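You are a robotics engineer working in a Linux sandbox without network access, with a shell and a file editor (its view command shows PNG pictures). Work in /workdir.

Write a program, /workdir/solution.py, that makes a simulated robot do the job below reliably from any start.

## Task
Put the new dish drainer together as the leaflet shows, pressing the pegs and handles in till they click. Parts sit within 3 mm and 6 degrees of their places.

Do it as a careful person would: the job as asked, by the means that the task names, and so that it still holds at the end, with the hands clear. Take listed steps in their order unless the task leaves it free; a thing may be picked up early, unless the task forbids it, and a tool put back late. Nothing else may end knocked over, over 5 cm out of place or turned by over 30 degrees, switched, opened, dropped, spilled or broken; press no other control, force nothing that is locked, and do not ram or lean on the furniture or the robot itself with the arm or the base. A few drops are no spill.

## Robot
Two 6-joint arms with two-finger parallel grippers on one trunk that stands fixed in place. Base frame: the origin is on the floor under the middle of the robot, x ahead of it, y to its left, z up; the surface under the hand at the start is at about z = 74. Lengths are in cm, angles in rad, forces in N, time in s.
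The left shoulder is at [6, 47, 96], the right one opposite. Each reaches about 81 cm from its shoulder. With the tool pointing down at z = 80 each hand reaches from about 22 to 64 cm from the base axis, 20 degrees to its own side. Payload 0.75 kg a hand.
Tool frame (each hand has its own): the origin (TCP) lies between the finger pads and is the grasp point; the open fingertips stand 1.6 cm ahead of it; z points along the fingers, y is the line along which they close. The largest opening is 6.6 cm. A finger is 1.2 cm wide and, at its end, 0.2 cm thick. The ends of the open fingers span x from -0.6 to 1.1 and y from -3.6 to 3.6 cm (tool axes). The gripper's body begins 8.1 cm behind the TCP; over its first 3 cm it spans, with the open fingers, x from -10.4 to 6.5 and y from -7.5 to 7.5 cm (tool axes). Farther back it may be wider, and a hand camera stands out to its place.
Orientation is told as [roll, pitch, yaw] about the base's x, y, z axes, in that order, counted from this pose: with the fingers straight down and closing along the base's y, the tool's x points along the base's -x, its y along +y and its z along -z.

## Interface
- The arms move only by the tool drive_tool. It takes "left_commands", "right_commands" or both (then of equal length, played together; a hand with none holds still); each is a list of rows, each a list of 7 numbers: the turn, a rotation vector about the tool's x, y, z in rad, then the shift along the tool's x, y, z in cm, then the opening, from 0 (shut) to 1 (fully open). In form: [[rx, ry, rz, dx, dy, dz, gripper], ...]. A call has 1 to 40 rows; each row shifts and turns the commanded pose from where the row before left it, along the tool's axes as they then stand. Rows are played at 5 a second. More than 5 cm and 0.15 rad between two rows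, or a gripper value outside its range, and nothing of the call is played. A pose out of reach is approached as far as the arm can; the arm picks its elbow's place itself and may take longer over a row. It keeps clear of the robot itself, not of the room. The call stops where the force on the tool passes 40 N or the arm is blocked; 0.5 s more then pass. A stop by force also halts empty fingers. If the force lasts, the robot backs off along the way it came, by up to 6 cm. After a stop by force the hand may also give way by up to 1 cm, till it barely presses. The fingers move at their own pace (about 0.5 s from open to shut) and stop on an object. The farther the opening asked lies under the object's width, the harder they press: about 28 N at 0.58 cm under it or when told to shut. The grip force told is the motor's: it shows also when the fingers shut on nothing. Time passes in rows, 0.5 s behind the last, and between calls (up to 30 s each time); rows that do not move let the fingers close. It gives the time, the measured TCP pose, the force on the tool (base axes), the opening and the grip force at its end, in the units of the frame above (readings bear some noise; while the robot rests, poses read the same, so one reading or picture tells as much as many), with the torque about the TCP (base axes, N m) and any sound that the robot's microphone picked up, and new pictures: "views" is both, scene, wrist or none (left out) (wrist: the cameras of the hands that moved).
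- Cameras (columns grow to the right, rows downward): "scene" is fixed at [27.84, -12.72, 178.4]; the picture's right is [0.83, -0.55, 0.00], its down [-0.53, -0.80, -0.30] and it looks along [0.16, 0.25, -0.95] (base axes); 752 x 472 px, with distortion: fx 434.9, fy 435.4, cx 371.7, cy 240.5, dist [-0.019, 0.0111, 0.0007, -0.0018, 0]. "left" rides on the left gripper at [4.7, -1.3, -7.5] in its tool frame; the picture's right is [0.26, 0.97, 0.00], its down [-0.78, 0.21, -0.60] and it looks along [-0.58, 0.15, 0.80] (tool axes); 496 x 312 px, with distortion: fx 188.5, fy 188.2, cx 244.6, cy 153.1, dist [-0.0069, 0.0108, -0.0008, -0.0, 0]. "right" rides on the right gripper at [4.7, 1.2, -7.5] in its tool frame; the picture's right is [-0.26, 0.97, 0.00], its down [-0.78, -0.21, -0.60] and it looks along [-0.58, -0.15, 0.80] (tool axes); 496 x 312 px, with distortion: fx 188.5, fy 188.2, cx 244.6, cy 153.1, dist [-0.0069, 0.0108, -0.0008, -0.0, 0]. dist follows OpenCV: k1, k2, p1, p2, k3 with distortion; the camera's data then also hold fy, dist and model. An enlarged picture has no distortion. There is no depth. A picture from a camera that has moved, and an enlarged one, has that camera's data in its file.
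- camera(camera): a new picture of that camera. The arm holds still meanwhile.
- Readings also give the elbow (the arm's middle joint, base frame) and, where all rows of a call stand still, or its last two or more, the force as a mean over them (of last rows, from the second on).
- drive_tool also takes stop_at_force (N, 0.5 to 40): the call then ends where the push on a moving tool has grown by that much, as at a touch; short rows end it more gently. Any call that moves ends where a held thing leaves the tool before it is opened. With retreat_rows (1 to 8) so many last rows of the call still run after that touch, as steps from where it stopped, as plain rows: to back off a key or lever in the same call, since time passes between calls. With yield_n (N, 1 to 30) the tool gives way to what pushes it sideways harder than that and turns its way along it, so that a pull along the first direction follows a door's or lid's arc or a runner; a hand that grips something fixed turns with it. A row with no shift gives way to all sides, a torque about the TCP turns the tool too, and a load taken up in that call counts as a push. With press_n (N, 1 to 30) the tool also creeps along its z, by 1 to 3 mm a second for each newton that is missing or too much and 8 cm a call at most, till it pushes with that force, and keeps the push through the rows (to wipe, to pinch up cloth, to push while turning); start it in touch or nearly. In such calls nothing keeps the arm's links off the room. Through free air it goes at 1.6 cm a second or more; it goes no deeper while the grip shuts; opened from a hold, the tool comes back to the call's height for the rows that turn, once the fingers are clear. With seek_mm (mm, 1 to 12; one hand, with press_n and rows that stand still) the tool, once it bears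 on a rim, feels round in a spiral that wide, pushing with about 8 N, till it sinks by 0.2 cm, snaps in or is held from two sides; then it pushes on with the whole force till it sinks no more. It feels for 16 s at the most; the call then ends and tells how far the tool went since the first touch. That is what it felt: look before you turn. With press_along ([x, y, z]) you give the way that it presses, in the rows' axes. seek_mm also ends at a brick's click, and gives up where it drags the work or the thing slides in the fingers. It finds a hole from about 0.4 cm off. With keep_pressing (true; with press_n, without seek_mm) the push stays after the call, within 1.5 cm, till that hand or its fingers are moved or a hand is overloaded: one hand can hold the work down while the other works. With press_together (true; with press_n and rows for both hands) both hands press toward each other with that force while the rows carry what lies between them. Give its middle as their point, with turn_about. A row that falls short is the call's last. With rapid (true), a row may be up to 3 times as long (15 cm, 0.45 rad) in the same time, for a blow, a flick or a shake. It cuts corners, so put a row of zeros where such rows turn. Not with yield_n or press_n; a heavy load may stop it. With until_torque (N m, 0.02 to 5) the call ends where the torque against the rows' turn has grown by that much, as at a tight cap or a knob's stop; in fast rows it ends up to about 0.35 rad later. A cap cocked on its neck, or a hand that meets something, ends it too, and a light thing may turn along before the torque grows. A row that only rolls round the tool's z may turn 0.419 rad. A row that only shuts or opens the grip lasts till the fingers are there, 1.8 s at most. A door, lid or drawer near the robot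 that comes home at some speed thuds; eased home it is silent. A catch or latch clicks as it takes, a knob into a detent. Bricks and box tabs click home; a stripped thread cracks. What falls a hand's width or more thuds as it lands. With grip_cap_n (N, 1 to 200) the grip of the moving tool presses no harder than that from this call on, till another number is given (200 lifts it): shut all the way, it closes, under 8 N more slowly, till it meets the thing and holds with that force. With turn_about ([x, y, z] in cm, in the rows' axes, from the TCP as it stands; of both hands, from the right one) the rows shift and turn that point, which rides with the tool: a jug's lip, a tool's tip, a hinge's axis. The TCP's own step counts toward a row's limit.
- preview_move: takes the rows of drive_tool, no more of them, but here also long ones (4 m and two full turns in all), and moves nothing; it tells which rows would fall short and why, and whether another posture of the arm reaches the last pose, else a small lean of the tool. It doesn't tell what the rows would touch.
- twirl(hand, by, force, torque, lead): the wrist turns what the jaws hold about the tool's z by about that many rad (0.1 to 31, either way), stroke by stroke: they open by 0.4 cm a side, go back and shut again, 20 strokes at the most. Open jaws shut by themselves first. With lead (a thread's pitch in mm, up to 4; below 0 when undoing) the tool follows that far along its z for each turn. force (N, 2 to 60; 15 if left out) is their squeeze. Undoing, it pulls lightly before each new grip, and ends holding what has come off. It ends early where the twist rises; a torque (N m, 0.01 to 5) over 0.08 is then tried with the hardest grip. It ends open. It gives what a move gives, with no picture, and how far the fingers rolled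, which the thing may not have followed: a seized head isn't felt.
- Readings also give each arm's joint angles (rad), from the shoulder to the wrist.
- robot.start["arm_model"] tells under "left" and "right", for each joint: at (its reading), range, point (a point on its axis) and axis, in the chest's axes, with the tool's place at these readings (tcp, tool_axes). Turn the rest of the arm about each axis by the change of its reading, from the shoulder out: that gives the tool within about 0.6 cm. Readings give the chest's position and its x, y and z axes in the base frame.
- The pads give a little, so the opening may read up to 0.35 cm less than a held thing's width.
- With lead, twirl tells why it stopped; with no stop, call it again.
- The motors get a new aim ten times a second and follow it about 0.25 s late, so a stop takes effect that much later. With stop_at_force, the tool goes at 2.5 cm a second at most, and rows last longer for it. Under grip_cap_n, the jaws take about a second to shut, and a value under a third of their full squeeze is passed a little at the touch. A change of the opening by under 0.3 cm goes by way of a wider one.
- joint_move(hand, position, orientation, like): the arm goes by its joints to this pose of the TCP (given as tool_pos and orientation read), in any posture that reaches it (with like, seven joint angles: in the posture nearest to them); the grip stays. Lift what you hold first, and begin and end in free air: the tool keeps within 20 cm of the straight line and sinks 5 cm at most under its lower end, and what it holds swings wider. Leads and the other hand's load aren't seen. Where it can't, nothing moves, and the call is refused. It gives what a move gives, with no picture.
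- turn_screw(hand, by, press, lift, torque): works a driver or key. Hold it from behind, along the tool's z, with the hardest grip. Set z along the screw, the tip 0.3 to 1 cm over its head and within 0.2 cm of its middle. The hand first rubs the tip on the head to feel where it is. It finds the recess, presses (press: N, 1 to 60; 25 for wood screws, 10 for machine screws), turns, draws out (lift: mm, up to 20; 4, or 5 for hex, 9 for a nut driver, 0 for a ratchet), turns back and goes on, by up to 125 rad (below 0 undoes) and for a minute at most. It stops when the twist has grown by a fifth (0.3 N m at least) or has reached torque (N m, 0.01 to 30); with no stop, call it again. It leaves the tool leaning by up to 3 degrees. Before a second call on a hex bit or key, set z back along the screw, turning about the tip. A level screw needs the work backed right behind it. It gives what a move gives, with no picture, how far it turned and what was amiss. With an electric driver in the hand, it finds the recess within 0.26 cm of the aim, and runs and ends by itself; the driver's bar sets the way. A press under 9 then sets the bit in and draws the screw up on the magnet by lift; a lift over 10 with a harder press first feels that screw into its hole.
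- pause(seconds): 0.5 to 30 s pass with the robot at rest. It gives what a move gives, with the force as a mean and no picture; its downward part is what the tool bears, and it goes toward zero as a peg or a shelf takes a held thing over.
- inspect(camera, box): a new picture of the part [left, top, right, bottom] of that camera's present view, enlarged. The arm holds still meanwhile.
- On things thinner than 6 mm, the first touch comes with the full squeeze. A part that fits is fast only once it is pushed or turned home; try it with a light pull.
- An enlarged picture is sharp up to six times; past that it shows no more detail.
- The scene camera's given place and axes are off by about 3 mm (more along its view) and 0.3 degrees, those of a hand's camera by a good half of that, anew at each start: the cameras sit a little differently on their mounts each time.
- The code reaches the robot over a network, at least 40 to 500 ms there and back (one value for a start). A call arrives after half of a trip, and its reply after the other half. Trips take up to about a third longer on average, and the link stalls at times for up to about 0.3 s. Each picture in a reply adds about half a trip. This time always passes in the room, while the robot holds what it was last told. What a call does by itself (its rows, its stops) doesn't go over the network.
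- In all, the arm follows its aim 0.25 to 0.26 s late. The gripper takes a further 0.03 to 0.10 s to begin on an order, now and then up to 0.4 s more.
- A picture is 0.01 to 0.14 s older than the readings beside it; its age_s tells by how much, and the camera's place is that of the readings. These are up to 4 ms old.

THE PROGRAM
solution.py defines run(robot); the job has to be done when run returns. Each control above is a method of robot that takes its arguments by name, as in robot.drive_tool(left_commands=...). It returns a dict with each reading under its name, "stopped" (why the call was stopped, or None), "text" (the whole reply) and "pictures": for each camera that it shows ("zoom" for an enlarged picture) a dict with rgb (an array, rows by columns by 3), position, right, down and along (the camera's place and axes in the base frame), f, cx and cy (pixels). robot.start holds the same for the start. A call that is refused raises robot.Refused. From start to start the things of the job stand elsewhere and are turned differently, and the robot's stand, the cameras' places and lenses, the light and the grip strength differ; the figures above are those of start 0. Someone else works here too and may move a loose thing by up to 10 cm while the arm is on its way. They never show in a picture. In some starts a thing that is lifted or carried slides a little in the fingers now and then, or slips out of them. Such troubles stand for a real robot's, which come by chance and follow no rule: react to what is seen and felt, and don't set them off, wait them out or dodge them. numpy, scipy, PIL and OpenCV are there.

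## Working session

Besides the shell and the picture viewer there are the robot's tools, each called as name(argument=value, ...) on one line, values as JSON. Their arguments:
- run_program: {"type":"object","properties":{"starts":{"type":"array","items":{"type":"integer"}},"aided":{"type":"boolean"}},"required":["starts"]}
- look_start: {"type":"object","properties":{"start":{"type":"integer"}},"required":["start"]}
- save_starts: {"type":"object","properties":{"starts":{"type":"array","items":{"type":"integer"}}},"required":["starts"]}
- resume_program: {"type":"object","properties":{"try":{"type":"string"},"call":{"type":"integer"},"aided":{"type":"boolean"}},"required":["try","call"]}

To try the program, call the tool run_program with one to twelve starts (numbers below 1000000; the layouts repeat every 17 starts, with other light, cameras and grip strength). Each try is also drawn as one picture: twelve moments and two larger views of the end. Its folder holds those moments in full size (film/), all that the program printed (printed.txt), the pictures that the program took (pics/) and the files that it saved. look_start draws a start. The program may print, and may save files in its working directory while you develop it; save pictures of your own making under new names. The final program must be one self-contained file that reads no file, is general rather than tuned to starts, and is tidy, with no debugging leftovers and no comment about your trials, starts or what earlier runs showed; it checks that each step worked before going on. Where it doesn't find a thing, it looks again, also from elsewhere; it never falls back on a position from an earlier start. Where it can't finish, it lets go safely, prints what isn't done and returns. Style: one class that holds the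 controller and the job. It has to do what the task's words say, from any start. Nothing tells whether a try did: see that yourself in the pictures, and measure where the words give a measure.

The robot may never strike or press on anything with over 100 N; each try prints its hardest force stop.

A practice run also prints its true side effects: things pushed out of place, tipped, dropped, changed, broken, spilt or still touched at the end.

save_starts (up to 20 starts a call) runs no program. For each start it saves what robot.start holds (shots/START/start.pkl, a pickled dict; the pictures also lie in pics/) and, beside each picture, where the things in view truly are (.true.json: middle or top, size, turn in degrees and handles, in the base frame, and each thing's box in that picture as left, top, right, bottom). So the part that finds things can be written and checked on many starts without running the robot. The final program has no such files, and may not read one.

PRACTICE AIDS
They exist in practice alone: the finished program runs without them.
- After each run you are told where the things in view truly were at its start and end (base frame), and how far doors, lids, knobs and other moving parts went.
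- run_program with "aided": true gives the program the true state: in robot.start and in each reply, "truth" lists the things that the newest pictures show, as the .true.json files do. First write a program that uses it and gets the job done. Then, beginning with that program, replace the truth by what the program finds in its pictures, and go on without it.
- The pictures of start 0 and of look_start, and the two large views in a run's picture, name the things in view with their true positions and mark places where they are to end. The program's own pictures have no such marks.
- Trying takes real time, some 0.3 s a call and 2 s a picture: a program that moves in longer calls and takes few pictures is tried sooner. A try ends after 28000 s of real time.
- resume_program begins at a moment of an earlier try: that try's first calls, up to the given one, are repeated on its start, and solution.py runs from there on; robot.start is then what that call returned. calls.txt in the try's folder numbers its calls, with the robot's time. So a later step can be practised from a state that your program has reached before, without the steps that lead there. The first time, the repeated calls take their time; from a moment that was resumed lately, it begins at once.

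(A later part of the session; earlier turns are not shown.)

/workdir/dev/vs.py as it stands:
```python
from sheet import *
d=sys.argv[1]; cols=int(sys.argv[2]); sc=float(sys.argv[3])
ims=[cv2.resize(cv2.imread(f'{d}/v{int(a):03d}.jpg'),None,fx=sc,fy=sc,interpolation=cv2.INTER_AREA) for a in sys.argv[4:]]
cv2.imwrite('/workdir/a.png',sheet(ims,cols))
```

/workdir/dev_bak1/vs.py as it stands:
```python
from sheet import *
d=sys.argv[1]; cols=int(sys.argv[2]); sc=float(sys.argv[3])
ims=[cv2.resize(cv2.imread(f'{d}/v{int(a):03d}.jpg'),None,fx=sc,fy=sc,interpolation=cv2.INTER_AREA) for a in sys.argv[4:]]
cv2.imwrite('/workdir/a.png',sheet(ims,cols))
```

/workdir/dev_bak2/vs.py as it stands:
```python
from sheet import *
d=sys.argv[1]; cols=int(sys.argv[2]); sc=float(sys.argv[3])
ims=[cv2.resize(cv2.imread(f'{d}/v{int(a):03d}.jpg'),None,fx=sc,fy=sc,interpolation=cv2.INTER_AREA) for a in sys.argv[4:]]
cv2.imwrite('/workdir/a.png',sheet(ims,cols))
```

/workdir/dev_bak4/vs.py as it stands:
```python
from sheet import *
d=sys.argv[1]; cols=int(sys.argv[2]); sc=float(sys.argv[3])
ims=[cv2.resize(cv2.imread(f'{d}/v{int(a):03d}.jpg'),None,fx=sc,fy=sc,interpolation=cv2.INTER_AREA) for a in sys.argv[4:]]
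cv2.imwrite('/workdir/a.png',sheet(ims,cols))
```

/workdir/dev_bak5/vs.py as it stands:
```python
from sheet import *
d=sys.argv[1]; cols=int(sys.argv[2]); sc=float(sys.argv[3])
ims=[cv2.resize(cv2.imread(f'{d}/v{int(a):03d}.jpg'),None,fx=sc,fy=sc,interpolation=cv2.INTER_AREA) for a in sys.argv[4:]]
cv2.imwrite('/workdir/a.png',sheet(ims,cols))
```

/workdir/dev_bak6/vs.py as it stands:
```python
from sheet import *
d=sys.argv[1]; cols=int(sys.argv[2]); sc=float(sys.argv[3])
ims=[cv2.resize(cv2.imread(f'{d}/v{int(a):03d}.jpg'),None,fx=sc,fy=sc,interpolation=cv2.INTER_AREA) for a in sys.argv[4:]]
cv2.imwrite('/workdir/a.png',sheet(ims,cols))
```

run_program(starts=[41,43,44,52,38,48,42,56,45,47,49,51], aided=true)

```text
start 41: the program ran to its end; ended at 995 s after 474 calls; force stops 0; side effects: none; picture: runs/030_start41/film.png
truly, at the start (base frame, cm): drainer base middle [54.2, 14.2, 75.2], turned -89.0 degrees; tall plate hoop middle [59.2, 51.9, 79.1], turned -94.0 degrees; tall plate hoop middle [44.7, 46.0, 79.1], turned -94.0 degrees; tall plate hoop middle [58.2, 38.0, 79.1], turned -94.0 degrees; low plate hoop middle [45.3, 53.0, 77.7], turned -94.0 degrees; low plate hoop middle [58.7, 44.9, 77.7], turned -94.0 degrees; low plate hoop middle [44.2, 39.0, 77.7], turned -94.0 degrees; cutlery cup middle [38.3, -33.6, 78.7], turned 113.0 degrees; cutlery cup middle [35.0, 6.0, 78.7], turned 37.0 degrees; tumbler peg middle [40.0, -9.0, 79.1], turned 90.0 degrees; tumbler peg middle [40.0, -14.0, 79.1], turned 90.0 degrees; tumbler peg middle [40.0, -19.0, 79.1], turned 90.0 degrees; tumbler peg middle [40.0, -24.0, 79.1], turned 90.0 degrees; drainer handle middle [56.5, -18.5, 77.6], turned -90.0 degrees; drainer handle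 middle [56.5, -24.5, 77.6], turned -90.0 degrees; hoop packing tray middle [51.7, 45.5, 74.8], turned -94.0 degrees
truly, at the end (base frame, cm): drainer base middle [44.8, 7.4, 75.2], turned -1.0 degrees; tall plate hoop middle [38.8, 11.7, 79.2], turned -1.0 degrees; tall plate hoop middle [33.1, 11.7, 79.2], turned -1.0 degrees; tall plate hoop middle [36.0, 11.7, 79.2], turned -1.0 degrees; low plate hoop middle [44.6, 11.5, 77.8], turned -1.0 degrees; low plate hoop middle [47.6, 11.5, 77.8], turned -1.0 degrees; low plate hoop middle [41.8, 11.6, 77.8], turned -1.0 degrees; cutlery cup middle [54.4, 14.4, 79.2], turned 179.0 degrees; cutlery cup middle [54.3, 7.5, 79.2], turned 89.0 degrees; tumbler peg middle [33.9, 0.2, 79.2], turned 119.0 degrees; tumbler peg middle [41.1, 0.1, 79.2], turned 148.0 degrees; tumbler peg middle [48.3, 0.0, 79.2], turned 148.0 degrees; tumbler peg middle [55.6, 0.0, 79.2], turned 29.0 degrees; drainer handle middle [29.6, 7.5, 77.7], turned 0.0 degrees; drainer handle middle [60.0, 7.2, 77.7], turned -1.0 degrees
The drainer is put together.

start 43: the program ran to its end; ended at 938 s after 467 calls; force stops 0; side effects: none; picture: runs/030_start43/film.png
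truly, at the start (base frame, cm): drainer base middle [48.3, 4.6, 75.2], turned -86.0 degrees; tall plate hoop middle [55.1, 44.0, 79.1], turned -95.0 degrees; tall plate hoop middle [40.6, 38.1, 79.1], turned -95.0 degrees; tall plate hoop middle [54.0, 30.0, 79.1], turned -95.0 degrees; low plate hoop middle [41.2, 45.1, 77.7], turned -95.0 degrees; low plate hoop middle [54.6, 37.0, 77.7], turned -95.0 degrees; low plate hoop middle [40.0, 31.2, 77.7], turned -95.0 degrees; cutlery cup middle [29.9, -5.2, 78.7], turned 101.0 degrees; cutlery cup middle [39.7, -44.3, 78.7], turned 19.0 degrees; tumbler peg middle [35.0, -19.0, 79.1], turned 90.0 degrees; tumbler peg middle [35.0, -24.0, 79.1], turned 90.0 degrees; tumbler peg middle [35.0, -29.0, 79.1], turned 90.0 degrees; tumbler peg middle [35.0, -34.0, 79.1], turned 90.0 degrees; drainer handle middle [51.5, -28.5, 77.6], turned -90.0 degrees; drainer handle middle [51.5, -34.5, 77.6], turned -90.0 degrees; peg packing tray middle [45.5, -26.5, 74.8], turned -90.0 degrees
truly, at the end (base frame, cm): drainer base middle [40.0, 4.8, 75.2], turned -34.0 degrees; tall plate hoop middle [35.0, 13.3, 79.2], turned -34.0 degrees; tall plate hoop middle [32.6, 15.0, 79.2], turned -34.0 degrees; tall plate hoop middle [37.4, 11.7, 79.2], turned -34.0 degrees; low plate hoop middle [42.2, 8.4, 77.8], turned -34.0 degrees; low plate hoop middle [39.8, 10.0, 77.8], turned -34.0 degrees; low plate hoop middle [44.6, 6.8, 77.8], turned -34.0 degrees; cutlery cup middle [51.9, 5.4, 79.2], turned 56.0 degrees; cutlery cup middle [48.0, -0.4, 79.2], turned -34.0 degrees; tumbler peg middle [44.9, -7.3, 79.2], turned 144.0 degrees; tumbler peg middle [39.0, -3.3, 79.2], turned 23.0 degrees; tumbler peg middle [32.9, 0.9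, 79.2], turned 25.0 degrees; tumbler peg middle [27.0, 4.9, 79.2], turned 145.0 degrees; drainer handle middle [27.4, 13.4, 77.7], turned -35.0 degrees; drainer handle middle [52.6, -3.7, 77.7], turned -34.0 degrees
the cup is not where it was
The drainer is put together.

start 44: the program ran to its end; ended at 968 s after 472 calls; force stops 0; side effects: none; picture: runs/030_start44/film.png
truly, at the start (base frame, cm): drainer base middle [55.5, -0.3, 75.2], turned -88.0 degrees; tall plate hoop middle [60.1, 38.9, 79.1], turned -88.0 degrees; tall plate hoop middle [46.4, 31.3, 79.1], turned -88.0 degrees; tall plate hoop middle [60.7, 24.9, 79.1], turned -88.0 degrees; low plate hoop middle [46.1, 38.3, 77.7], turned -88.0 degrees; low plate hoop middle [60.4, 31.9, 77.7], turned -88.0 degrees; low plate hoop middle [46.7, 24.3, 77.7], turned -88.0 degrees; cutlery cup middle [46.9, -36.4, 79.1], turned -11.0 degrees; cutlery cup middle [34.9, -5.4, 78.7], turned 138.0 degrees; tumbler peg middle [41.3, -24.4, 79.1], turned 90.0 degrees; tumbler peg middle [41.4, -29.4, 79.1], turned 90.0 degrees; tumbler peg middle [41.4, -34.4, 79.1], turned 90.0 degrees; tumbler peg middle [41.4, -39.4, 79.1], turned 90.0 degrees; drainer handle middle [57.9, -33.8, 77.6], turned -90.0 degrees; drainer handle middle [57.9, -39.8, 77.6], turned -90.0 degrees; hoop packing tray middle [53.4, 31.6, 74.8], turned -88.0 degrees
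truly, at the end (base frame, cm): drainer base middle [46.6, -1.6, 75.2], turned -30.0 degrees; tall plate hoop middle [41.1, 6.5, 79.2], turned -30.0 degrees; tall plate hoop middle [38.6, 8.0, 79.2], turned -30.0 degrees; tall plate hoop middle [43.6, 5.0, 79.2], turned -30.0 degrees; low plate hoop middle [46.0, 3.6, 77.8], turned -30.0 degrees; low plate hoop middle [51.1, 0.6, 77.8], turned -30.0 degrees; low plate hoop middle [48.6, 2.1, 77.8], turned -30.0 degrees; cutlery cup middle [54.9, -6.3, 79.2], turned 60.0 degrees; cutlery cup middle [58.4, -0.2, 79.2], turned -30.0 degrees; tumbler peg middle [52.3, -13.3, 79.2], turned 120.0 degrees; tumbler peg middle [46.0, -9.7, 79.2], turned 120.0 degrees; tumbler peg middle [39.9, -6.0, 79.2], turned 3.0 degrees; tumbler peg middle [33.7, -2.3, 79.2], turned 29.0 degrees; drainer handle middle [59.7, -9.3, 77.7], turned 150.0 degrees; drainer handle middle [33.5, 6.1, 77.7], turned -31.0 degrees
The drainer is put together.

start 52: the program ran to its end; ended at 1004 s after 439 calls; force stops 0; side effects: none; picture: runs/030_start52/film.png
truly, at the start (base frame, cm): drainer base middle [53.2, 4.8, 75.2], turned 178.0 degrees; tall plate hoop middle [64.2, 38.8, 79.1], turned -86.0 degrees; tall plate hoop middle [50.7, 30.9, 79.1], turned -86.0 degrees; tall plate hoop middle [65.2, 24.9, 79.1], turned -86.0 degrees; low plate hoop middle [50.2, 37.8, 77.7], turned -86.0 degrees; low plate hoop middle [64.7, 31.9, 77.7], turned -86.0 degrees; low plate hoop middle [51.2, 23.9, 77.7], turned -86.0 degrees; cutlery cup middle [38.5, -26.5, 78.7], turned -86.0 degrees; cutlery cup middle [37.4, -36.1, 78.7], turned 14.0 degrees; tumbler peg middle [47.2, -23.6, 79.1], turned 91.0 degrees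; tumbler peg middle [47.3, -28.6, 79.1], turned 91.0 degrees; tumbler peg middle [47.4, -33.6, 79.1], turned 91.0 degrees; tumbler peg middle [47.4, -38.6, 79.1], turned 91.0 degrees; drainer handle middle [63.8, -32.9, 77.6], turned -89.0 degrees; drainer handle middle [63.9, -38.9, 77.6], turned -89.0 degrees
truly, at the end (base frame, cm): drainer base middle [47.5, -0.7, 75.2], turned -27.0 degrees; tall plate hoop middle [41.4, 7.1, 79.2], turned -27.0 degrees; tall plate hoop middle [38.8, 8.4, 79.2], turned -26.0 degrees; tall plate hoop middle [44.0, 5.8, 79.2], turned -26.0 degrees; low plate hoop middle [49.2, 3.2, 77.8], turned -26.0 degrees; low plate hoop middle [46.6, 4.5, 77.8], turned -26.0 degrees; low plate hoop middle [51.8, 1.9, 77.8], turned -26.0 degrees; cutlery cup middle [59.2, 1.5, 79.2], turned 63.0 degrees; cutlery cup middle [56.0, -4.7, 79.2], turned -27.0 degrees; tumbler peg middle [53.7, -12.1, 79.2], turned 137.0 degrees; tumbler peg middle [47.4, -8.8, 79.2], turned 123.0 degrees; tumbler peg middle [41.0, -5.4, 79.2], turned 125.0 degrees; tumbler peg middle [34.7, -2.3, 79.2], turned -70.0 degrees; drainer handle middle [33.9, 6.1, 77.7], turned -27.0 degrees; drainer handle middle [61.1, -7.5, 77.7], turned -26.0 degrees
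The drainer is put together.

start 38: the program ran to its end; ended at 698 s after 311 calls; force stops 0; side effects: none; picture: runs/030_start38/film.png
truly, at the start (base frame, cm): drainer base middle [56.6, 14.3, 75.2], turned -93.0 degrees; tall plate hoop middle [61.8, 52.1, 79.1], turned -90.0 degrees; tall plate hoop middle [47.8, 45.1, 79.1], turned -90.0 degrees; tall plate hoop middle [61.7, 38.1, 79.1], turned -90.0 degrees; low plate hoop middle [47.8, 52.1, 77.7], turned -90.0 degrees; low plate hoop middle [61.8, 45.1, 77.7], turned -90.0 degrees; low plate hoop middle [47.7, 38.1, 77.7], turned -90.0 degrees; cutlery cup middle [54.8, -34.0, 78.7], turned -57.0 degrees; cutlery cup middle [38.7, 13.3, 78.7], turned -132.0 degrees; tumbler peg middle [45.0, -9.0, 79.1], turned 90.0 degrees; tumbler peg middle [45.0, -14.0, 79.1], turned 90.0 degrees; tumbler peg middle [45.0, -19.0, 79.1], turned 90.0 degrees; tumbler peg middle [45.0, -24.0, 79.1], turned 90.0 degrees; drainer handle middle [61.5, -18.5, 77.6], turned -90.0 degrees; drainer handle middle [61.5, -24.5, 77.6], turned -90.0 degrees; peg packing tray middle [55.5, -16.5, 74.8], turned -90.0 degrees
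truly, at the end (base frame, cm): drainer base middle [42.6, 14.6, 75.2], turned -100.0 degrees; tall plate hoop middle [48.3, 22.6, 79.2], turned -100.0 degrees; tall plate hoop middle [48.8, 25.4, 79.2], turned -100.0 degrees; tall plate hoop middle [47.8, 19.8, 79.2], turned -100.0 degrees; low plate hoop middle [46.8, 14.0, 77.8], turned -100.0 degrees; low plate hoop middle [47.3, 16.9, 77.8], turned -100.0 degrees; low plate hoop middle [46.3, 11.2, 77.8], turned -100.0 degrees; cutlery cup middle [41.1, 5.2, 79.2], turned 80.0 degrees; cutlery cup middle [44.9, -48.3, 78.7], turned -89.0 degrees; tumbler peg middle [45.0, -9.0, 79.1], turned 90.0 degrees; tumbler peg middle [45.0, -14.0, 79.1], turned 90.0 degrees; tumbler peg middle [45.0, -19.0, 79.1], turned 90.0 degrees; tumbler peg middle [45.0, -24.0, 79.1], turned 90.0 degrees; drainer handle middle [61.5, -18.5, 77.6], turned -90.0 degrees; drainer handle middle [61.5, -24.5, 77.6], turned -90.0 degrees
the base is not where it was
the base is not where it was
the base is not where it was
the base is not where it was
the base is not where it was
the base is not where it was
Not done: a handle does not sit in its socket; a handle does not sit in its socket; a peg does not sit in its socket; a peg does not sit in its socket; a peg does not sit in its socket; a peg does not sit in its socket; a cup does not sit in its socket

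start 48: the program ran to its end; ended at 1011 s after 501 calls; force stops 0; side effects: none; picture: runs/030_start48/film.png
truly, at the start (base frame, cm): drainer base middle [47.7, 7.7, 75.2], turned -173.0 degrees; tall plate hoop middle [58.6, 41.6, 79.1], turned -93.0 degrees; tall plate hoop middle [44.3, 35.5, 79.1], turned -93.0 degrees; tall plate hoop middle [57.8, 27.7, 79.1], turned -93.0 degrees; low plate hoop middle [44.7, 42.4, 77.7], turned -93.0 degrees; low plate hoop middle [58.2, 34.7, 77.7], turned -93.0 degrees; low plate hoop middle [43.8, 28.5, 77.7], turned -93.0 degrees; cutlery cup middle [50.4, -25.6, 79.1], turned 10.0 degrees; cutlery cup middle [42.3, -10.6, 78.7], turned -14.0 degrees; tumbler peg middle [39.7, -21.5, 79.1], turned 92.0 degrees; tumbler peg middle [39.9, -26.5, 79.1], turned 92.0 degrees; tumbler peg middle [40.1, -31.5, 79.1], turned 92.0 degrees; tumbler peg middle [40.3, -36.5, 79.1], turned 92.0 degrees; drainer handle middle [56.5, -30.4, 77.6], turned -88.0 degrees; drainer handle middle [56.8, -36.4, 77.6], turned -88.0 degrees; peg packing tray middle [50.5, -28.6, 74.8], turned -88.0 degrees
truly, at the end (base frame, cm): drainer base middle [46.2, 2.1, 75.2], turned -35.0 degrees; tall plate hoop middle [41.3, 10.7, 79.2], turned -35.0 degrees; tall plate hoop middle [39.0, 12.3, 79.2], turned -35.0 degrees; tall plate hoop middle [43.7, 9.0, 79.2], turned -35.0 degrees; low plate hoop middle [48.5, 5.6, 77.8], turned -35.0 degrees; low plate hoop middle [46.1, 7.3, 77.8], turned -35.0 degrees; low plate hoop middle [50.8, 3.9, 77.8], turned -35.0 degrees; cutlery cup middle [54.0, -3.3, 79.2], turned 55.0 degrees; cutlery cup middle [58.1, 2.4, 79.2], turned -125.0 degrees; tumbler peg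 middle [50.9, -10.0, 79.2], turned 115.0 degrees; tumbler peg middle [45.0, -6.0, 79.2], turned 142.0 degrees; tumbler peg middle [39.1, -1.8, 79.2], turned 144.0 degrees; tumbler peg middle [33.2, 2.4, 79.2], turned 145.0 degrees; drainer handle middle [58.6, -6.7, 77.7], turned -35.0 degrees; drainer handle middle [33.8, 10.8, 77.7], turned -35.0 degrees
the cup is not where it was
The drainer is put together.

start 42: the program ran to its end; ended at 1111 s after 470 calls; force stops 0; side effects: none; picture: runs/030_start42/film.png
truly, at the start (base frame, cm): drainer base middle [48.6, 10.2, 75.2], turned 157.0 degrees; tall plate hoop middle [57.7, 48.3, 79.1], turned -88.0 degrees; tall plate hoop middle [43.9, 40.9, 79.1], turned -88.0 degrees; tall plate hoop middle [58.1, 34.3, 79.1], turned -88.0 degrees; low plate hoop middle [43.7, 47.9, 77.7], turned -88.0 degrees; low plate hoop middle [57.9, 41.3, 77.7], turned -88.0 degrees; low plate hoop middle [44.1, 33.9, 77.7], turned -88.0 degrees; cutlery cup middle [47.0, -24.5, 79.1], turned 180.0 degrees; cutlery cup middle [53.1, -39.2, 78.7], turned -65.0 degrees; tumbler peg middle [40.0, -14.0, 79.1], turned 90.0 degrees; tumbler peg middle [40.0, -19.0, 79.1], turned 90.0 degrees; tumbler peg middle [40.0, -24.0, 79.1], turned 90.0 degrees; tumbler peg middle [40.0, -29.0, 79.1], turned 90.0 degrees; drainer handle middle [56.5, -23.5, 77.6], turned -90.0 degrees; drainer handle middle [56.5, -29.5, 77.6], turned -90.0 degrees; hoop packing tray middle [50.9, 41.1, 74.8], turned -88.0 degrees
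truly, at the end (base frame, cm): drainer base middle [44.8, 5.3, 75.2], turned -8.0 degrees; tall plate hoop middle [36.7, 10.8, 79.2], turned -9.0 degrees; tall plate hoop middle [33.8, 11.2, 79.2], turned -8.0 degrees; tall plate hoop middle [39.5, 10.3, 79.2], turned -8.0 degrees; low plate hoop middle [45.3, 9.5, 77.8], turned -9.0 degrees; low plate hoop middle [48.1, 9.0, 77.8], turned -8.0 degrees; low plate hoop middle [42.4, 9.9, 77.8], turned 172.0 degrees; cutlery cup middle [54.2, 4.1, 79.2], turned 172.0 degrees; cutlery cup middle [55.2, 11.0, 79.2], turned 81.0 degrees; tumbler peg middle [33.0, -0.2, 79.2], turned 51.0 degrees; tumbler peg middle [40.2, -1.3, 79.2], turned 115.0 degrees; tumbler peg middle [47.3, -2.3, 79.2], turned 141.0 degrees; tumbler peg middle [54.5, -3.4, 79.2], turned 51.0 degrees; drainer handle middle [29.8, 7.6, 77.7], turned -9.0 degrees; drainer handle middle [59.9, 3.1, 77.7], turned -8.0 degrees
The drainer is put together.

start 56: the program ran to its end; ended at 1064 s after 479 calls; force stops 0; side effects: none; picture: runs/030_start56/film.png
truly, at the start (base frame, cm): drainer base middle [51.8, 0.1, 75.2], turned 85.0 degrees; tall plate hoop middle [64.1, 40.1, 79.1], turned -88.0 degrees; tall plate hoop middle [50.3, 32.7, 79.1], turned -88.0 degrees; tall plate hoop middle [64.5, 26.1, 79.1], turned -88.0 degrees; low plate hoop middle [50.1, 39.6, 77.7], turned -88.0 degrees; low plate hoop middle [64.3, 33.1, 77.7], turned -88.0 degrees; low plate hoop middle [50.5, 25.7, 77.7], turned -88.0 degrees; cutlery cup middle [52.4, -29.6, 79.1], turned 19.0 degrees; cutlery cup middle [37.7, -37.4, 78.7], turned -14.0 degrees; tumbler peg middle [46.1, -25.7, 79.1], turned 93.0 degrees; tumbler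 peg middle [46.4, -30.7, 79.1], turned 93.0 degrees; tumbler peg middle [46.6, -35.7, 79.1], turned 93.0 degrees; tumbler peg middle [46.9, -40.7, 79.1], turned 93.0 degrees; drainer handle middle [63.1, -34.4, 77.6], turned -87.0 degrees; drainer handle middle [63.4, -40.4, 77.6], turned -87.0 degrees; peg packing tray middle [57.0, -32.7, 74.8], turned -87.0 degrees
truly, at the end (base frame, cm): drainer base middle [51.7, -2.2, 75.2], turned -29.0 degrees; tall plate hoop middle [46.0, 5.8, 79.2], turned 151.0 degrees; tall plate hoop middle [43.5, 7.2, 79.2], turned 151.0 degrees; tall plate hoop middle [48.6, 4.4, 79.2], turned 150.0 degrees; low plate hoop middle [53.6, 1.6, 77.8], turned 151.0 degrees; low plate hoop middle [51.1, 3.0, 77.8], turned 150.0 degrees; low plate hoop middle [56.1, 0.1, 77.8], turned 151.0 degrees; cutlery cup middle [63.5, -0.6, 79.2], turned 61.0 degrees; cutlery cup middle [60.1, -6.7, 79.2], turned 61.0 degrees; tumbler peg middle [38.6, -3.3, 79.2], turned 152.0 degrees; tumbler peg middle [45.0, -6.8, 79.2], turned 164.0 degrees; tumbler peg middle [51.2, -10.3, 79.2], turned 121.0 degrees; tumbler peg middle [57.6, -13.8, 79.2], turned 61.0 degrees; drainer handle middle [38.5, 5.2, 77.7], turned -30.0 degrees; drainer handle middle [65.0, -9.7, 77.7], turned -29.0 degrees
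The drainer is put together.

start 45: the program ran to its end; ended at 694 s after 159 calls; force stops 0; side effects: none; picture: runs/030_start45/film.png
truly, at the start (base frame, cm): drainer base middle [49.1, -4.7, 75.2], turned -86.0 degrees; tall plate hoop middle [54.7, 33.7, 79.1], turned -89.0 degrees; tall plate hoop middle [40.8, 26.5, 79.1], turned -89.0 degrees; tall plate hoop middle [55.0, 19.7, 79.1], turned -89.0 degrees; low plate hoop middle [40.7, 33.5, 77.7], turned -89.0 degrees; low plate hoop middle [54.8, 26.7, 77.7], turned -89.0 degrees; low plate hoop middle [41.0, 19.5, 77.7], turned -89.0 degrees; cutlery cup middle [29.3, -7.4, 78.7], turned 164.0 degrees; cutlery cup middle [50.1, -30.3, 79.1], turned -19.0 degrees; tumbler peg middle [35.0, -29.0, 79.1], turned 90.0 degrees; tumbler peg middle [35.0, -34.0, 79.1], turned 90.0 degrees; tumbler peg middle [35.0, -39.0, 79.1], turned 90.0 degrees; tumbler peg middle [35.0, -44.0, 79.1], turned 90.0 degrees; drainer handle middle [51.5, -38.5, 77.6], turned -90.0 degrees; peg packing tray middle [45.5, -36.5, 74.8], turned -90.0 degrees; hoop packing tray middle [47.8, 26.6, 74.8], turned -89.0 degrees
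truly, at the end (base frame, cm): drainer base middle [39.4, 1.5, 75.2], turned -5.0 degrees; tall plate hoop middle [54.8, 34.4, 79.1], turned -92.0 degrees; tall plate hoop middle [40.6, 27.9, 79.1], turned -92.0 degrees; tall plate hoop middle [54.3, 20.4, 79.1], turned -92.0 degrees; low plate hoop middle [40.9, 34.9, 77.7], turned -92.0 degrees; low plate hoop middle [54.6, 27.4, 77.7], turned -92.0 degrees; low plate hoop middle [40.4, 20.9, 77.7], turned -92.0 degrees; cutlery cup middle [53.3, -58.6, 76.6], turned 105.0 degrees; cutlery cup middle [50.1, -30.3, 79.1], turned -19.0 degrees; tumbler peg middle [35.0, -29.0, 79.1], turned 90.0 degrees; tumbler peg middle [35.0, -34.0, 79.1], turned 90.0 degrees; tumbler peg middle [35.0, -39.0, 79.1], turned 90.0 degrees; tumbler peg middle [35.0, -44.0, 79.1], turned 90.0 degrees; drainer handle middle [51.5, -38.5, 77.6], turned -90.0 degrees; drainer handle middle [51.5, -44.5, 77.6], turned -90.0 degrees
the right arm was stopped: stopped in row 20 (right hand): the held thing left the tool; the commanded pose is now the measured one
the cup has slipped out of the fingers
not in sight: cup
not in sight: cup
not in sight: cup
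not in sight: cup
Not done: a low hoop does not sit in its socket; a tall hoop does not sit in its socket; a low hoop does not sit in its socket; a tall hoop does not sit in its socket; a low hoop does not sit in its socket; a tall hoop does not sit in its socket; a handle does not sit in its socket; a handle does not sit in its socket; a peg does not sit in its socket; a peg does not sit in its socket; a peg does not sit in its socket; a peg does not sit in its socket; a cup does not sit in its socket; a cup does not sit in its socket

start 47: the program ran to its end; ended at 879 s after 417 calls; force stops 0; side effects: none; picture: runs/030_start47/film.png
truly, at the start (base frame, cm): drainer base middle [42.1, -4.7, 75.2], turned -94.0 degrees; tall plate hoop middle [54.2, 33.1, 79.1], turned -91.0 degrees; tall plate hoop middle [40.2, 26.3, 79.1], turned -91.0 degrees; tall plate hoop middle [54.1, 19.1, 79.1], turned -91.0 degrees; low plate hoop middle [40.2, 33.3, 77.7], turned -91.0 degrees; low plate hoop middle [54.2, 26.1, 77.7], turned -91.0 degrees; low plate hoop middle [40.1, 19.3, 77.7], turned -91.0 degrees; cutlery cup middle [55.6, -33.5, 79.1], turned 102.0 degrees; cutlery cup middle [43.4, -38.2, 79.1], turned -112.0 degrees; tumbler peg middle [35.5, -31.4, 79.1], turned 95.0 degrees; tumbler peg middle [35.9, -36.3, 79.1], turned 95.0 degrees; tumbler peg middle [36.4, -41.3, 79.1], turned 95.0 degrees; tumbler peg middle [36.8, -46.3, 79.1], turned 95.0 degrees; drainer handle middle [52.8, -39.3, 77.6], turned -85.0 degrees; drainer handle middle [53.3, -45.3, 77.6], turned -85.0 degrees; peg packing tray middle [46.6, -37.9, 74.8], turned -85.0 degrees
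truly, at the end (base frame, cm): drainer base middle [40.5, -5.6, 75.2], turned -43.0 degrees; tall plate hoop middle [36.9, 3.5, 79.2], turned 137.0 degrees; tall plate hoop middle [34.8, 5.5, 79.2], turned 137.0 degrees; tall plate hoop middle [39.0, 1.5, 79.2], turned 137.0 degrees; low plate hoop middle [43.2, -2.4, 77.8], turned -43.0 degrees; low plate hoop middle [41.2, -0.4, 77.8], turned 137.0 degrees; low plate hoop middle [45.4, -4.4, 77.8], turned 137.0 degrees; cutlery cup middle [47.7, -11.9, 79.2], turned 137.0 degrees; cutlery cup middle [52.4, -6.8, 79.2], turned -132.0 degrees; tumbler peg middle [43.6, -18.2, 79.2], turned 47.0 degrees; tumbler peg middle [38.2, -13.4, 79.2], turned 48.0 degrees; tumbler peg middle [33.0, -8.4, 79.2], turned 48.0 degrees; tumbler peg middle [27.8, -3.5, 79.2], turned 46.0 degrees; drainer handle middle [51.7, -15.9, 77.7], turned -43.0 degrees; drainer handle middle [29.4, 4.7, 77.7], turned -43.0 degrees
The drainer is put together.

start 49: the program ran to its end; ended at 954 s after 428 calls; force stops 0; side effects: none; picture: runs/030_start49/film.png
truly, at the start (base frame, cm): drainer base middle [50.8, 0.3, 75.2], turned -84.0 degrees; tall plate hoop middle [52.5, 40.2, 79.1], turned -86.0 degrees; tall plate hoop middle [39.0, 32.2, 79.1], turned -86.0 degrees; tall plate hoop middle [53.5, 26.2, 79.1], turned -86.0 degrees; low plate hoop middle [38.5, 39.2, 77.7], turned -86.0 degrees; low plate hoop middle [53.0, 33.2, 77.7], turned -86.0 degrees; low plate hoop middle [39.5, 25.2, 77.7], turned -86.0 degrees; cutlery cup middle [42.3, -29.2, 79.1], turned -99.0 degrees; cutlery cup middle [32.2, -47.4, 78.7], turned -147.0 degrees; tumbler peg middle [35.0, -24.0, 79.1], turned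 90.0 degrees; tumbler peg middle [35.0, -29.0, 79.1], turned 90.0 degrees; tumbler peg middle [35.0, -34.0, 79.1], turned 90.0 degrees; tumbler peg middle [35.0, -39.0, 79.1], turned 90.0 degrees; drainer handle middle [51.5, -33.5, 77.6], turned -90.0 degrees; drainer handle middle [51.5, -39.5, 77.6], turned -90.0 degrees; peg packing tray middle [45.5, -31.5, 74.8], turned -90.0 degrees
truly, at the end (base frame, cm): drainer base middle [40.2, 0.6, 75.2], turned -30.0 degrees; tall plate hoop middle [34.6, 8.7, 79.2], turned -30.0 degrees; tall plate hoop middle [32.2, 10.2, 79.2], turned -30.0 degrees; tall plate hoop middle [37.1, 7.3, 79.2], turned -30.0 degrees; low plate hoop middle [42.2, 4.3, 77.8], turned -30.0 degrees; low plate hoop middle [39.7, 5.7, 77.8], turned -30.0 degrees; low plate hoop middle [44.7, 2.8, 77.8], turned 150.0 degrees; cutlery cup middle [52.0, 2.0, 79.2], turned 60.0 degrees; cutlery cup middle [48.5, -4.0, 79.2], turned 150.0 degrees; tumbler peg middle [46.0, -11.1, 79.2], turned -120.0 degrees; tumbler peg middle [39.7, -7.4, 79.2], turned 30.0 degrees; tumbler peg middle [33.4, -3.8, 79.2], turned 60.0 degrees; tumbler peg middle [27.2, -0.2, 79.2], turned 60.0 degrees; drainer handle middle [27.1, 8.2, 77.7], turned -31.0 degrees; drainer handle middle [53.4, -7.0, 77.7], turned -30.0 degrees
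The drainer is put together.

start 51: the program ran to its end; ended at 1097 s after 515 calls; force stops 0; side effects: none; picture: runs/030_start51/film.png
truly, at the start (base frame, cm): drainer base middle [57.1, 14.8, 75.2], turned 93.0 degrees; tall plate hoop middle [60.8, 52.8, 79.1], turned -89.0 degrees; tall plate hoop middle [46.9, 45.7, 79.1], turned -89.0 degrees; tall plate hoop middle [60.9, 38.8, 79.1], turned -89.0 degrees; low plate hoop middle [46.8, 52.7, 77.7], turned -89.0 degrees; low plate hoop middle [60.9, 45.8, 77.7], turned -89.0 degrees; low plate hoop middle [46.9, 38.7, 77.7], turned -89.0 degrees; cutlery cup middle [34.6, 0.5, 78.7], turned -128.0 degrees; cutlery cup middle [33.0, 15.2, 78.7], turned -95.0 degrees; tumbler peg middle [39.9, -11.8, 79.1], turned 94.0 degrees; tumbler peg middle [40.2, -16.8, 79.1], turned 94.0 degrees; tumbler peg middle [40.5, -21.8, 79.1], turned 94.0 degrees; tumbler peg middle [40.9, -26.8, 79.1], turned 94.0 degrees; drainer handle middle [57.0, -20.2, 77.6], turned -86.0 degrees; drainer handle middle [57.3, -26.2, 77.6], turned -86.0 degrees; hoop packing tray middle [53.9, 45.7, 74.8], turned -89.0 degrees
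truly, at the end (base frame, cm): drainer base middle [44.9, 7.3, 75.2], turned -4.0 degrees; tall plate hoop middle [36.3, 12.0, 79.2], turned 176.0 degrees; tall plate hoop middle [33.4, 12.2, 79.2], turned 176.0 degrees; tall plate hoop middle [39.2, 11.8, 79.2], turned 176.0 degrees; low plate hoop middle [45.0, 11.4, 77.8], turned 177.0 degrees; low plate hoop middle [42.1, 11.6, 77.8], turned 176.0 degrees; low plate hoop middle [47.9, 11.3, 77.8], turned 176.0 degrees; cutlery cup middle [54.8, 13.8, 79.2], turned 176.0 degrees; cutlery cup middle [54.4, 6.8, 79.2], turned 176.0 degrees; tumbler peg middle [40.8, 0.2, 79.2], turned 146.0 degrees; tumbler peg middle [33.6, 0.7, 79.2], turned 147.0 degrees; tumbler peg middle [48.1, -0.2, 79.2], turned -153.0 degrees; tumbler peg middle [55.2, -0.7, 79.2], turned -153.0 degrees; drainer handle middle [29.7, 8.2, 77.7], turned -4.0 degrees; drainer handle middle [60.1, 6.3, 77.7], turned -3.0 degrees
The drainer is put together.
```

```bash
cd /workdir; grep -h "VERDICT" runs/030*/log.txt | cut -c1-100; grep -c "pop" runs/030*/log.txt | tr '\n' ' '; python dev/st2.py 'runs/030*'; grep -n -m1 -B12 -A22 TROUBLE runs/030_start38/log.txt | grep -v settle | sed 's/ base \[.*\] [-0-9.]*//' | cut -c1-150; du -sh runs/030_start41/dump.pkl
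```

```text
698/310 END 7 VERDICT [('cup', np.float64(7.04), 0.05, 0), ('handle', np.float64(50.74), -0.05, 0), 
995/473 END 14 VERDICT ok 
1110/469 END 14 VERDICT ok 
938/466 END 14 VERDICT ok 
968/471 END 14 VERDICT ok 
693/158 END 0 VERDICT [('tall', np.float64(24.65), 0.05, 0), ('tall', np.float64(23.53), 0.05, 0), (
879/416 END 14 VERDICT ok 
1011/500 END 14 VERDICT ok 
953/427 END 14 VERDICT ok 
1096/514 END 14 VERDICT ok 
1004/438 END 14 VERDICT ok 
1064/478 END 14 VERDICT ok 
runs/030_start38/log.txt:0 runs/030_start41/log.txt:1 runs/030_start42/log.txt:0 runs/030_start43/log.txt:0 runs/030_start44/log.txt:1 runs/030_start45/log.txt:0 runs/030_start47/log.txt:0 runs/030_start48/log.txt:1 runs/030_start49/log.txt:0 runs/030_start51/log.txt:0 runs/030_start52/log.txt:0 runs/030_start56/log.txt:0 tall 33 over rms [0.07 0.07] z 1.74 0.08 down rms [0.1  0.11] max [0.35 0.25]
   points [1, 1, 1, 1, 1, 1, 1, 1, 1, 2, 1, 1, 1, 1, 1, 1, 1, 1, 1, 1, 2, 2, 2, 1, 5, 2, 1, 1, 1, 1, 1, 1, 2]
   attempts [2] maxtilt [0, 1, 1, 2, 1, 1, 2, 6, 1, 2, 0, 1, 0, 1, 3, 0, 0, 1, 0, 1, 1, 3, 3, 1, 8, 1, 1, 1, 1, 1, 0, 1, 1]
   end tilt [0, 0, 0, 0, 0, 0, 0, 0, 0, 0, 0, 0, 0, 0, 0, 0, 0, 0, 0, 0, 0, 0, 0, 0, 0, 0, 0, 0, 0, 0, 0, 0, 0]
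low 33 over rms [0.06 0.06] z 1.72 0.12 down rms [0.09 0.09] max [0.26 0.23]
   points [1, 1, 1, 1, 1, 1, 1, 1, 1, 1, 1, 1, 1, 1, 1, 1, 1, 1, 1, 1, 1, 1, 1, 1, 1, 1, 1, 1, 1, 1, 1, 1, 1]
   attempts [] maxtilt [1, 0, 1, 2, 1, 1, 1, 2, 0, 0, 0, 1, 3, 2, 2, 1, 2, 1, 1, 1, 1, 1, 3, 1, 0, 1, 1, 1, 1, 1, 1, 1, 3]
   end tilt [0, 0, 0, 0, 0, 0, 0, 0, 0, 0, 0, 0, 0, 0, 0, 0, 0, 0, 0, 0, 0, 0, 0, 0, 0, 0, 0, 0, 0, 0, 0, 0, 0]
cup 21 over rms [0.07 0.08] z 1.7 0.14 down rms [0.15 0.1 ] max [0.33 0.18]
   points [1, 1, 1, 1, 15, 4, 2, 1, 4, 2, 1, 26, 1, 2, 1, 1, 1, 4, 1, 1, 1]
   attempts [2, 2] maxtilt [0, 1, 0, 1, 11, 1, 1, 1, 2, 1, 0, 3, 1, 1, 1, 1, 0, 5, 1, 0, 1]
   end tilt [0, 0, 0, 0, 0, 0, 0, 0, 0, 0, 0, 0, 0, 0, 0, 0, 0, 0, 0, 0, 0]
handle 20 over rms [0.08 0.06] z 1.74 0.13 down rms [0.15 0.1 ] max [0.3  0.23]
   points [1, 1, 1, 2, 1, 1, 1, 1, 1, 1, 1, 1, 3, 1, 1, 1, 1, 1, 2, 1]
   attempts [2, 3, 2] maxtilt [2, 1, 2, 1, 3, 2, 2, 1, 1, 1, 2, 1, 2, 2, 3, 1, 1, 3, 2, 1]
   end tilt [0, 0, 0, 0, 0, 0, 0, 0, 0, 0, 0, 0, 0, 0, 0, 0, 0, 0, 0, 0]
   F [9, 6, 9, 6, 9, 6, 6, 6, 6, 6, 9, 6, 6, 9, 6, 6, 9, 6, 9, 6]
peg 40 over rms [0.06 0.07] z 1.72 0.12 down rms [0.13 0.12] max [0.42 0.31]
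   points [1, 1, 1, 1, 1, 1, 1, 1, 1, 1, 1, 1, 1, 1, 1, 1, 1, 1, 1, 1, 1, 1, 1, 1, 1, 1, 1, 1, 1, 1, 1, 1, 1, 1, 1, 1, 1, 1, 1, 1]
   attempts [] maxtilt [2, 3, 2, 3, 1, 1, 2, 1, 3, 2, 2, 3, 1, 1, 3, 2, 1, 1, 2, 1, 1, 3, 3, 3, 2, 2, 1, 1, 3, 3, 2, 3, 2, 2, 2, 5, 3, 3, 2, 3]
   end tilt [1, 2, 1, 1, 0, 0, 0, 1, 1, 1, 2, 1, 1, 0, 2, 0, 1, 1, 1, 1, 1, 1, 1, 1, 1, 2, 1, 1, 2, 1, 2, 2, 1, 1, 1, 3, 0, 2, 1, 3]
   F [9, 9, 9, 9, 9, 9, 9, 12, 9, 9, 12, 12, 12, 9, 9, 9, 12, 12, 12, 12, 9, 9, 9, 9, 12, 9, 9, 9, 9, 9, 9, 9, 12, 12, 9, 9, 9, 12, 9, 9]
248-454/220 risen [0.06 -0.13 5.35 | -0.4 0.1 -0.3] 
249-454/221 hand base 0.64 [-0.27 0.08 -0.06 | -0.3 -1.4 1.8] #66
250-454/221 CHECK cup 0.68 [-0.03 0.07 -0.03 | 0.4 0.1 -0.3] 0.75 TRUE d [0.04 0.02] z 0.0 yaw 0 tilt 0 #67
251-454/221 FIT (cup 9.50 7.20 0) right 4.10 0.64 
252-460/223 hand cup 0.79 [0.22 -0.79 0.26 | 1.4 -2.5 1.1] #68
253-463/225 hand cup 0.73 [0.18 -0.77 0.24 | 1.5 -2.5 1.1] #69
256-470/228 grip 5.08 32.70 
257-470/229 held 0.76 [0.03 -0.01 0.08 | 0.0 -0.5 -0.1] 
258-479/232 held 0.72 [0.00 -0.00 -0.02 | 0.1 0.0 0.1] 
259-479/232 hand base 0.00 [0.18 -0.77 0.24 | 1.5 -2.5 1.1] #70
260:479/232 TROUBLE the base is not where it was 
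261-486/234 survey base 0.61 [42.3  14.48] -99.93 
262-486/234 survey hoop_tray 0.56 [54.27 44.76] -0.08 
263-486/234 survey peg_tray 0.72 [ 55.48 -16.73] 0.40 
264-486/234 view #71
265-495/236 held 0.72 [0.00 0.01 -0.02 | -0.1 0.0 0.1] 
266-495/236 hand base 0.00 [0.18 -0.77 0.24 | 1.5 -2.5 1.1] #72
267-495/236 TROUBLE the base is not where it was 
268-502/238 survey base 0.61 [42.29 14.49] -99.93 
269-502/238 survey hoop_tray 0.56 [54.27 44.76] -0.08 
270-502/238 survey peg_tray 0.72 [ 55.48 -16.72] 0.40 
271-502/238 view #73
272-510/240 held 0.74 [0.00 -0.00 -0.02 | -0.1 0.0 -0.0] 
274-523/246 stood [-0.00 -0.08 0.10 | -0.1 -0.2 0.2] 
275-525/248 opened [0.00 0.00 0.00 | 0.0 0.0 0.0] 6.59 
276-528/249 risen [-0.09 -0.05 5.83 | -0.1 0.5 0.0] 
277-534/251 survey base 0.61 [42.29 14.48] -99.93 
278-534/251 survey hoop_tray 0.56 [54.27 44.76] -0.08 
279-534/251 survey peg_tray 0.72 [ 55.48 -16.72] 0.41 
280-534/252 survey cup 0.75 [ 45.04 -48.33  74.  ] -0.75 
281-534/252 view #74
282-534/252 PLAN 24.53 5014 cup7 handle9 (left [-10.55  -8.88] 0 [48.54 10.73] -2.43) handle8 (left [-11.05  -8.88] 0 [44.79  8.23] -2.43) peg13 peg12
17M	runs/030_start41/dump.pkl
```

```bash
cd /workdir; python dev/vs.py runs/030_start38 2 0.7 70 71; grep "PLAN\|FIT\|ASIDE" runs/030_start38/log.txt | cut -c1-230 | head -20
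```

```text
12/7 PLAN 25.78 4742 (left [-3.35 -8.88] 0 [42.55 14.25] -100.15) tall0 tall1 tall2 low5 low4 low3 cup6 cup7 handle9 (left [-10.55  -8.88] 0 [48.8 10.5] -2.65) handle8 (left [-11.05  -8.88] 0 [45.05  8.  ] -2.65) peg13 peg12 peg11
12/7 ASIDE right 2.40 [38.47 13.03] [ 44. -47.] 
115/44 PLAN 26.97 5012 tall0 tall1 tall2 low5 low4 low3 cup6 cup7 handle9 (left [-10.55  -8.88] 0 [48.61 10.75] -2.33) handle8 (left [-11.05  -8.88] 0 [44.86  8.25] -2.33) peg13 peg12 peg11 peg10 
115/44 FIT (tall -11.80 4.20 1.57) left 0.00 0.00 
174/69 FIT (tall -8.90 4.20 1.57) left 0.13 0.20 
217/94 FIT (tall -6.00 4.20 1.57) left 0.13 0.20 
259/119 FIT (low 2.70 4.20 1.57) left 0.06 0.00 
305/145 FIT (low -0.20 4.20 1.57) left 0.00 0.00 
351/170 FIT (low -3.10 4.20 1.57) left 0.69 0.23 
398/196 FIT (cup 9.50 0.20 0) right 1.01 0.50 
454/221 FIT (cup 9.50 7.20 0) right 4.10 0.64 
534/252 PLAN 24.53 5014 cup7 handle9 (left [-10.55  -8.88] 0 [48.54 10.73] -2.43) handle8 (left [-11.05  -8.88] 0 [44.79  8.23] -2.43) peg13 peg12 peg11 peg10 
534/252 FIT (cup 9.50 7.20 0) right 4.78 0.64 
623/283 PLAN 24.54 5014 cup7 handle9 (left [-10.55  -8.88] 0 [48.54 10.73] -2.43) handle8 (left [-11.05  -8.88] 0 [44.79  8.23] -2.43) peg13 peg12 peg11 peg10 
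623/283 FIT (cup 9.50 7.20 0) right 5.48 0.64 
```

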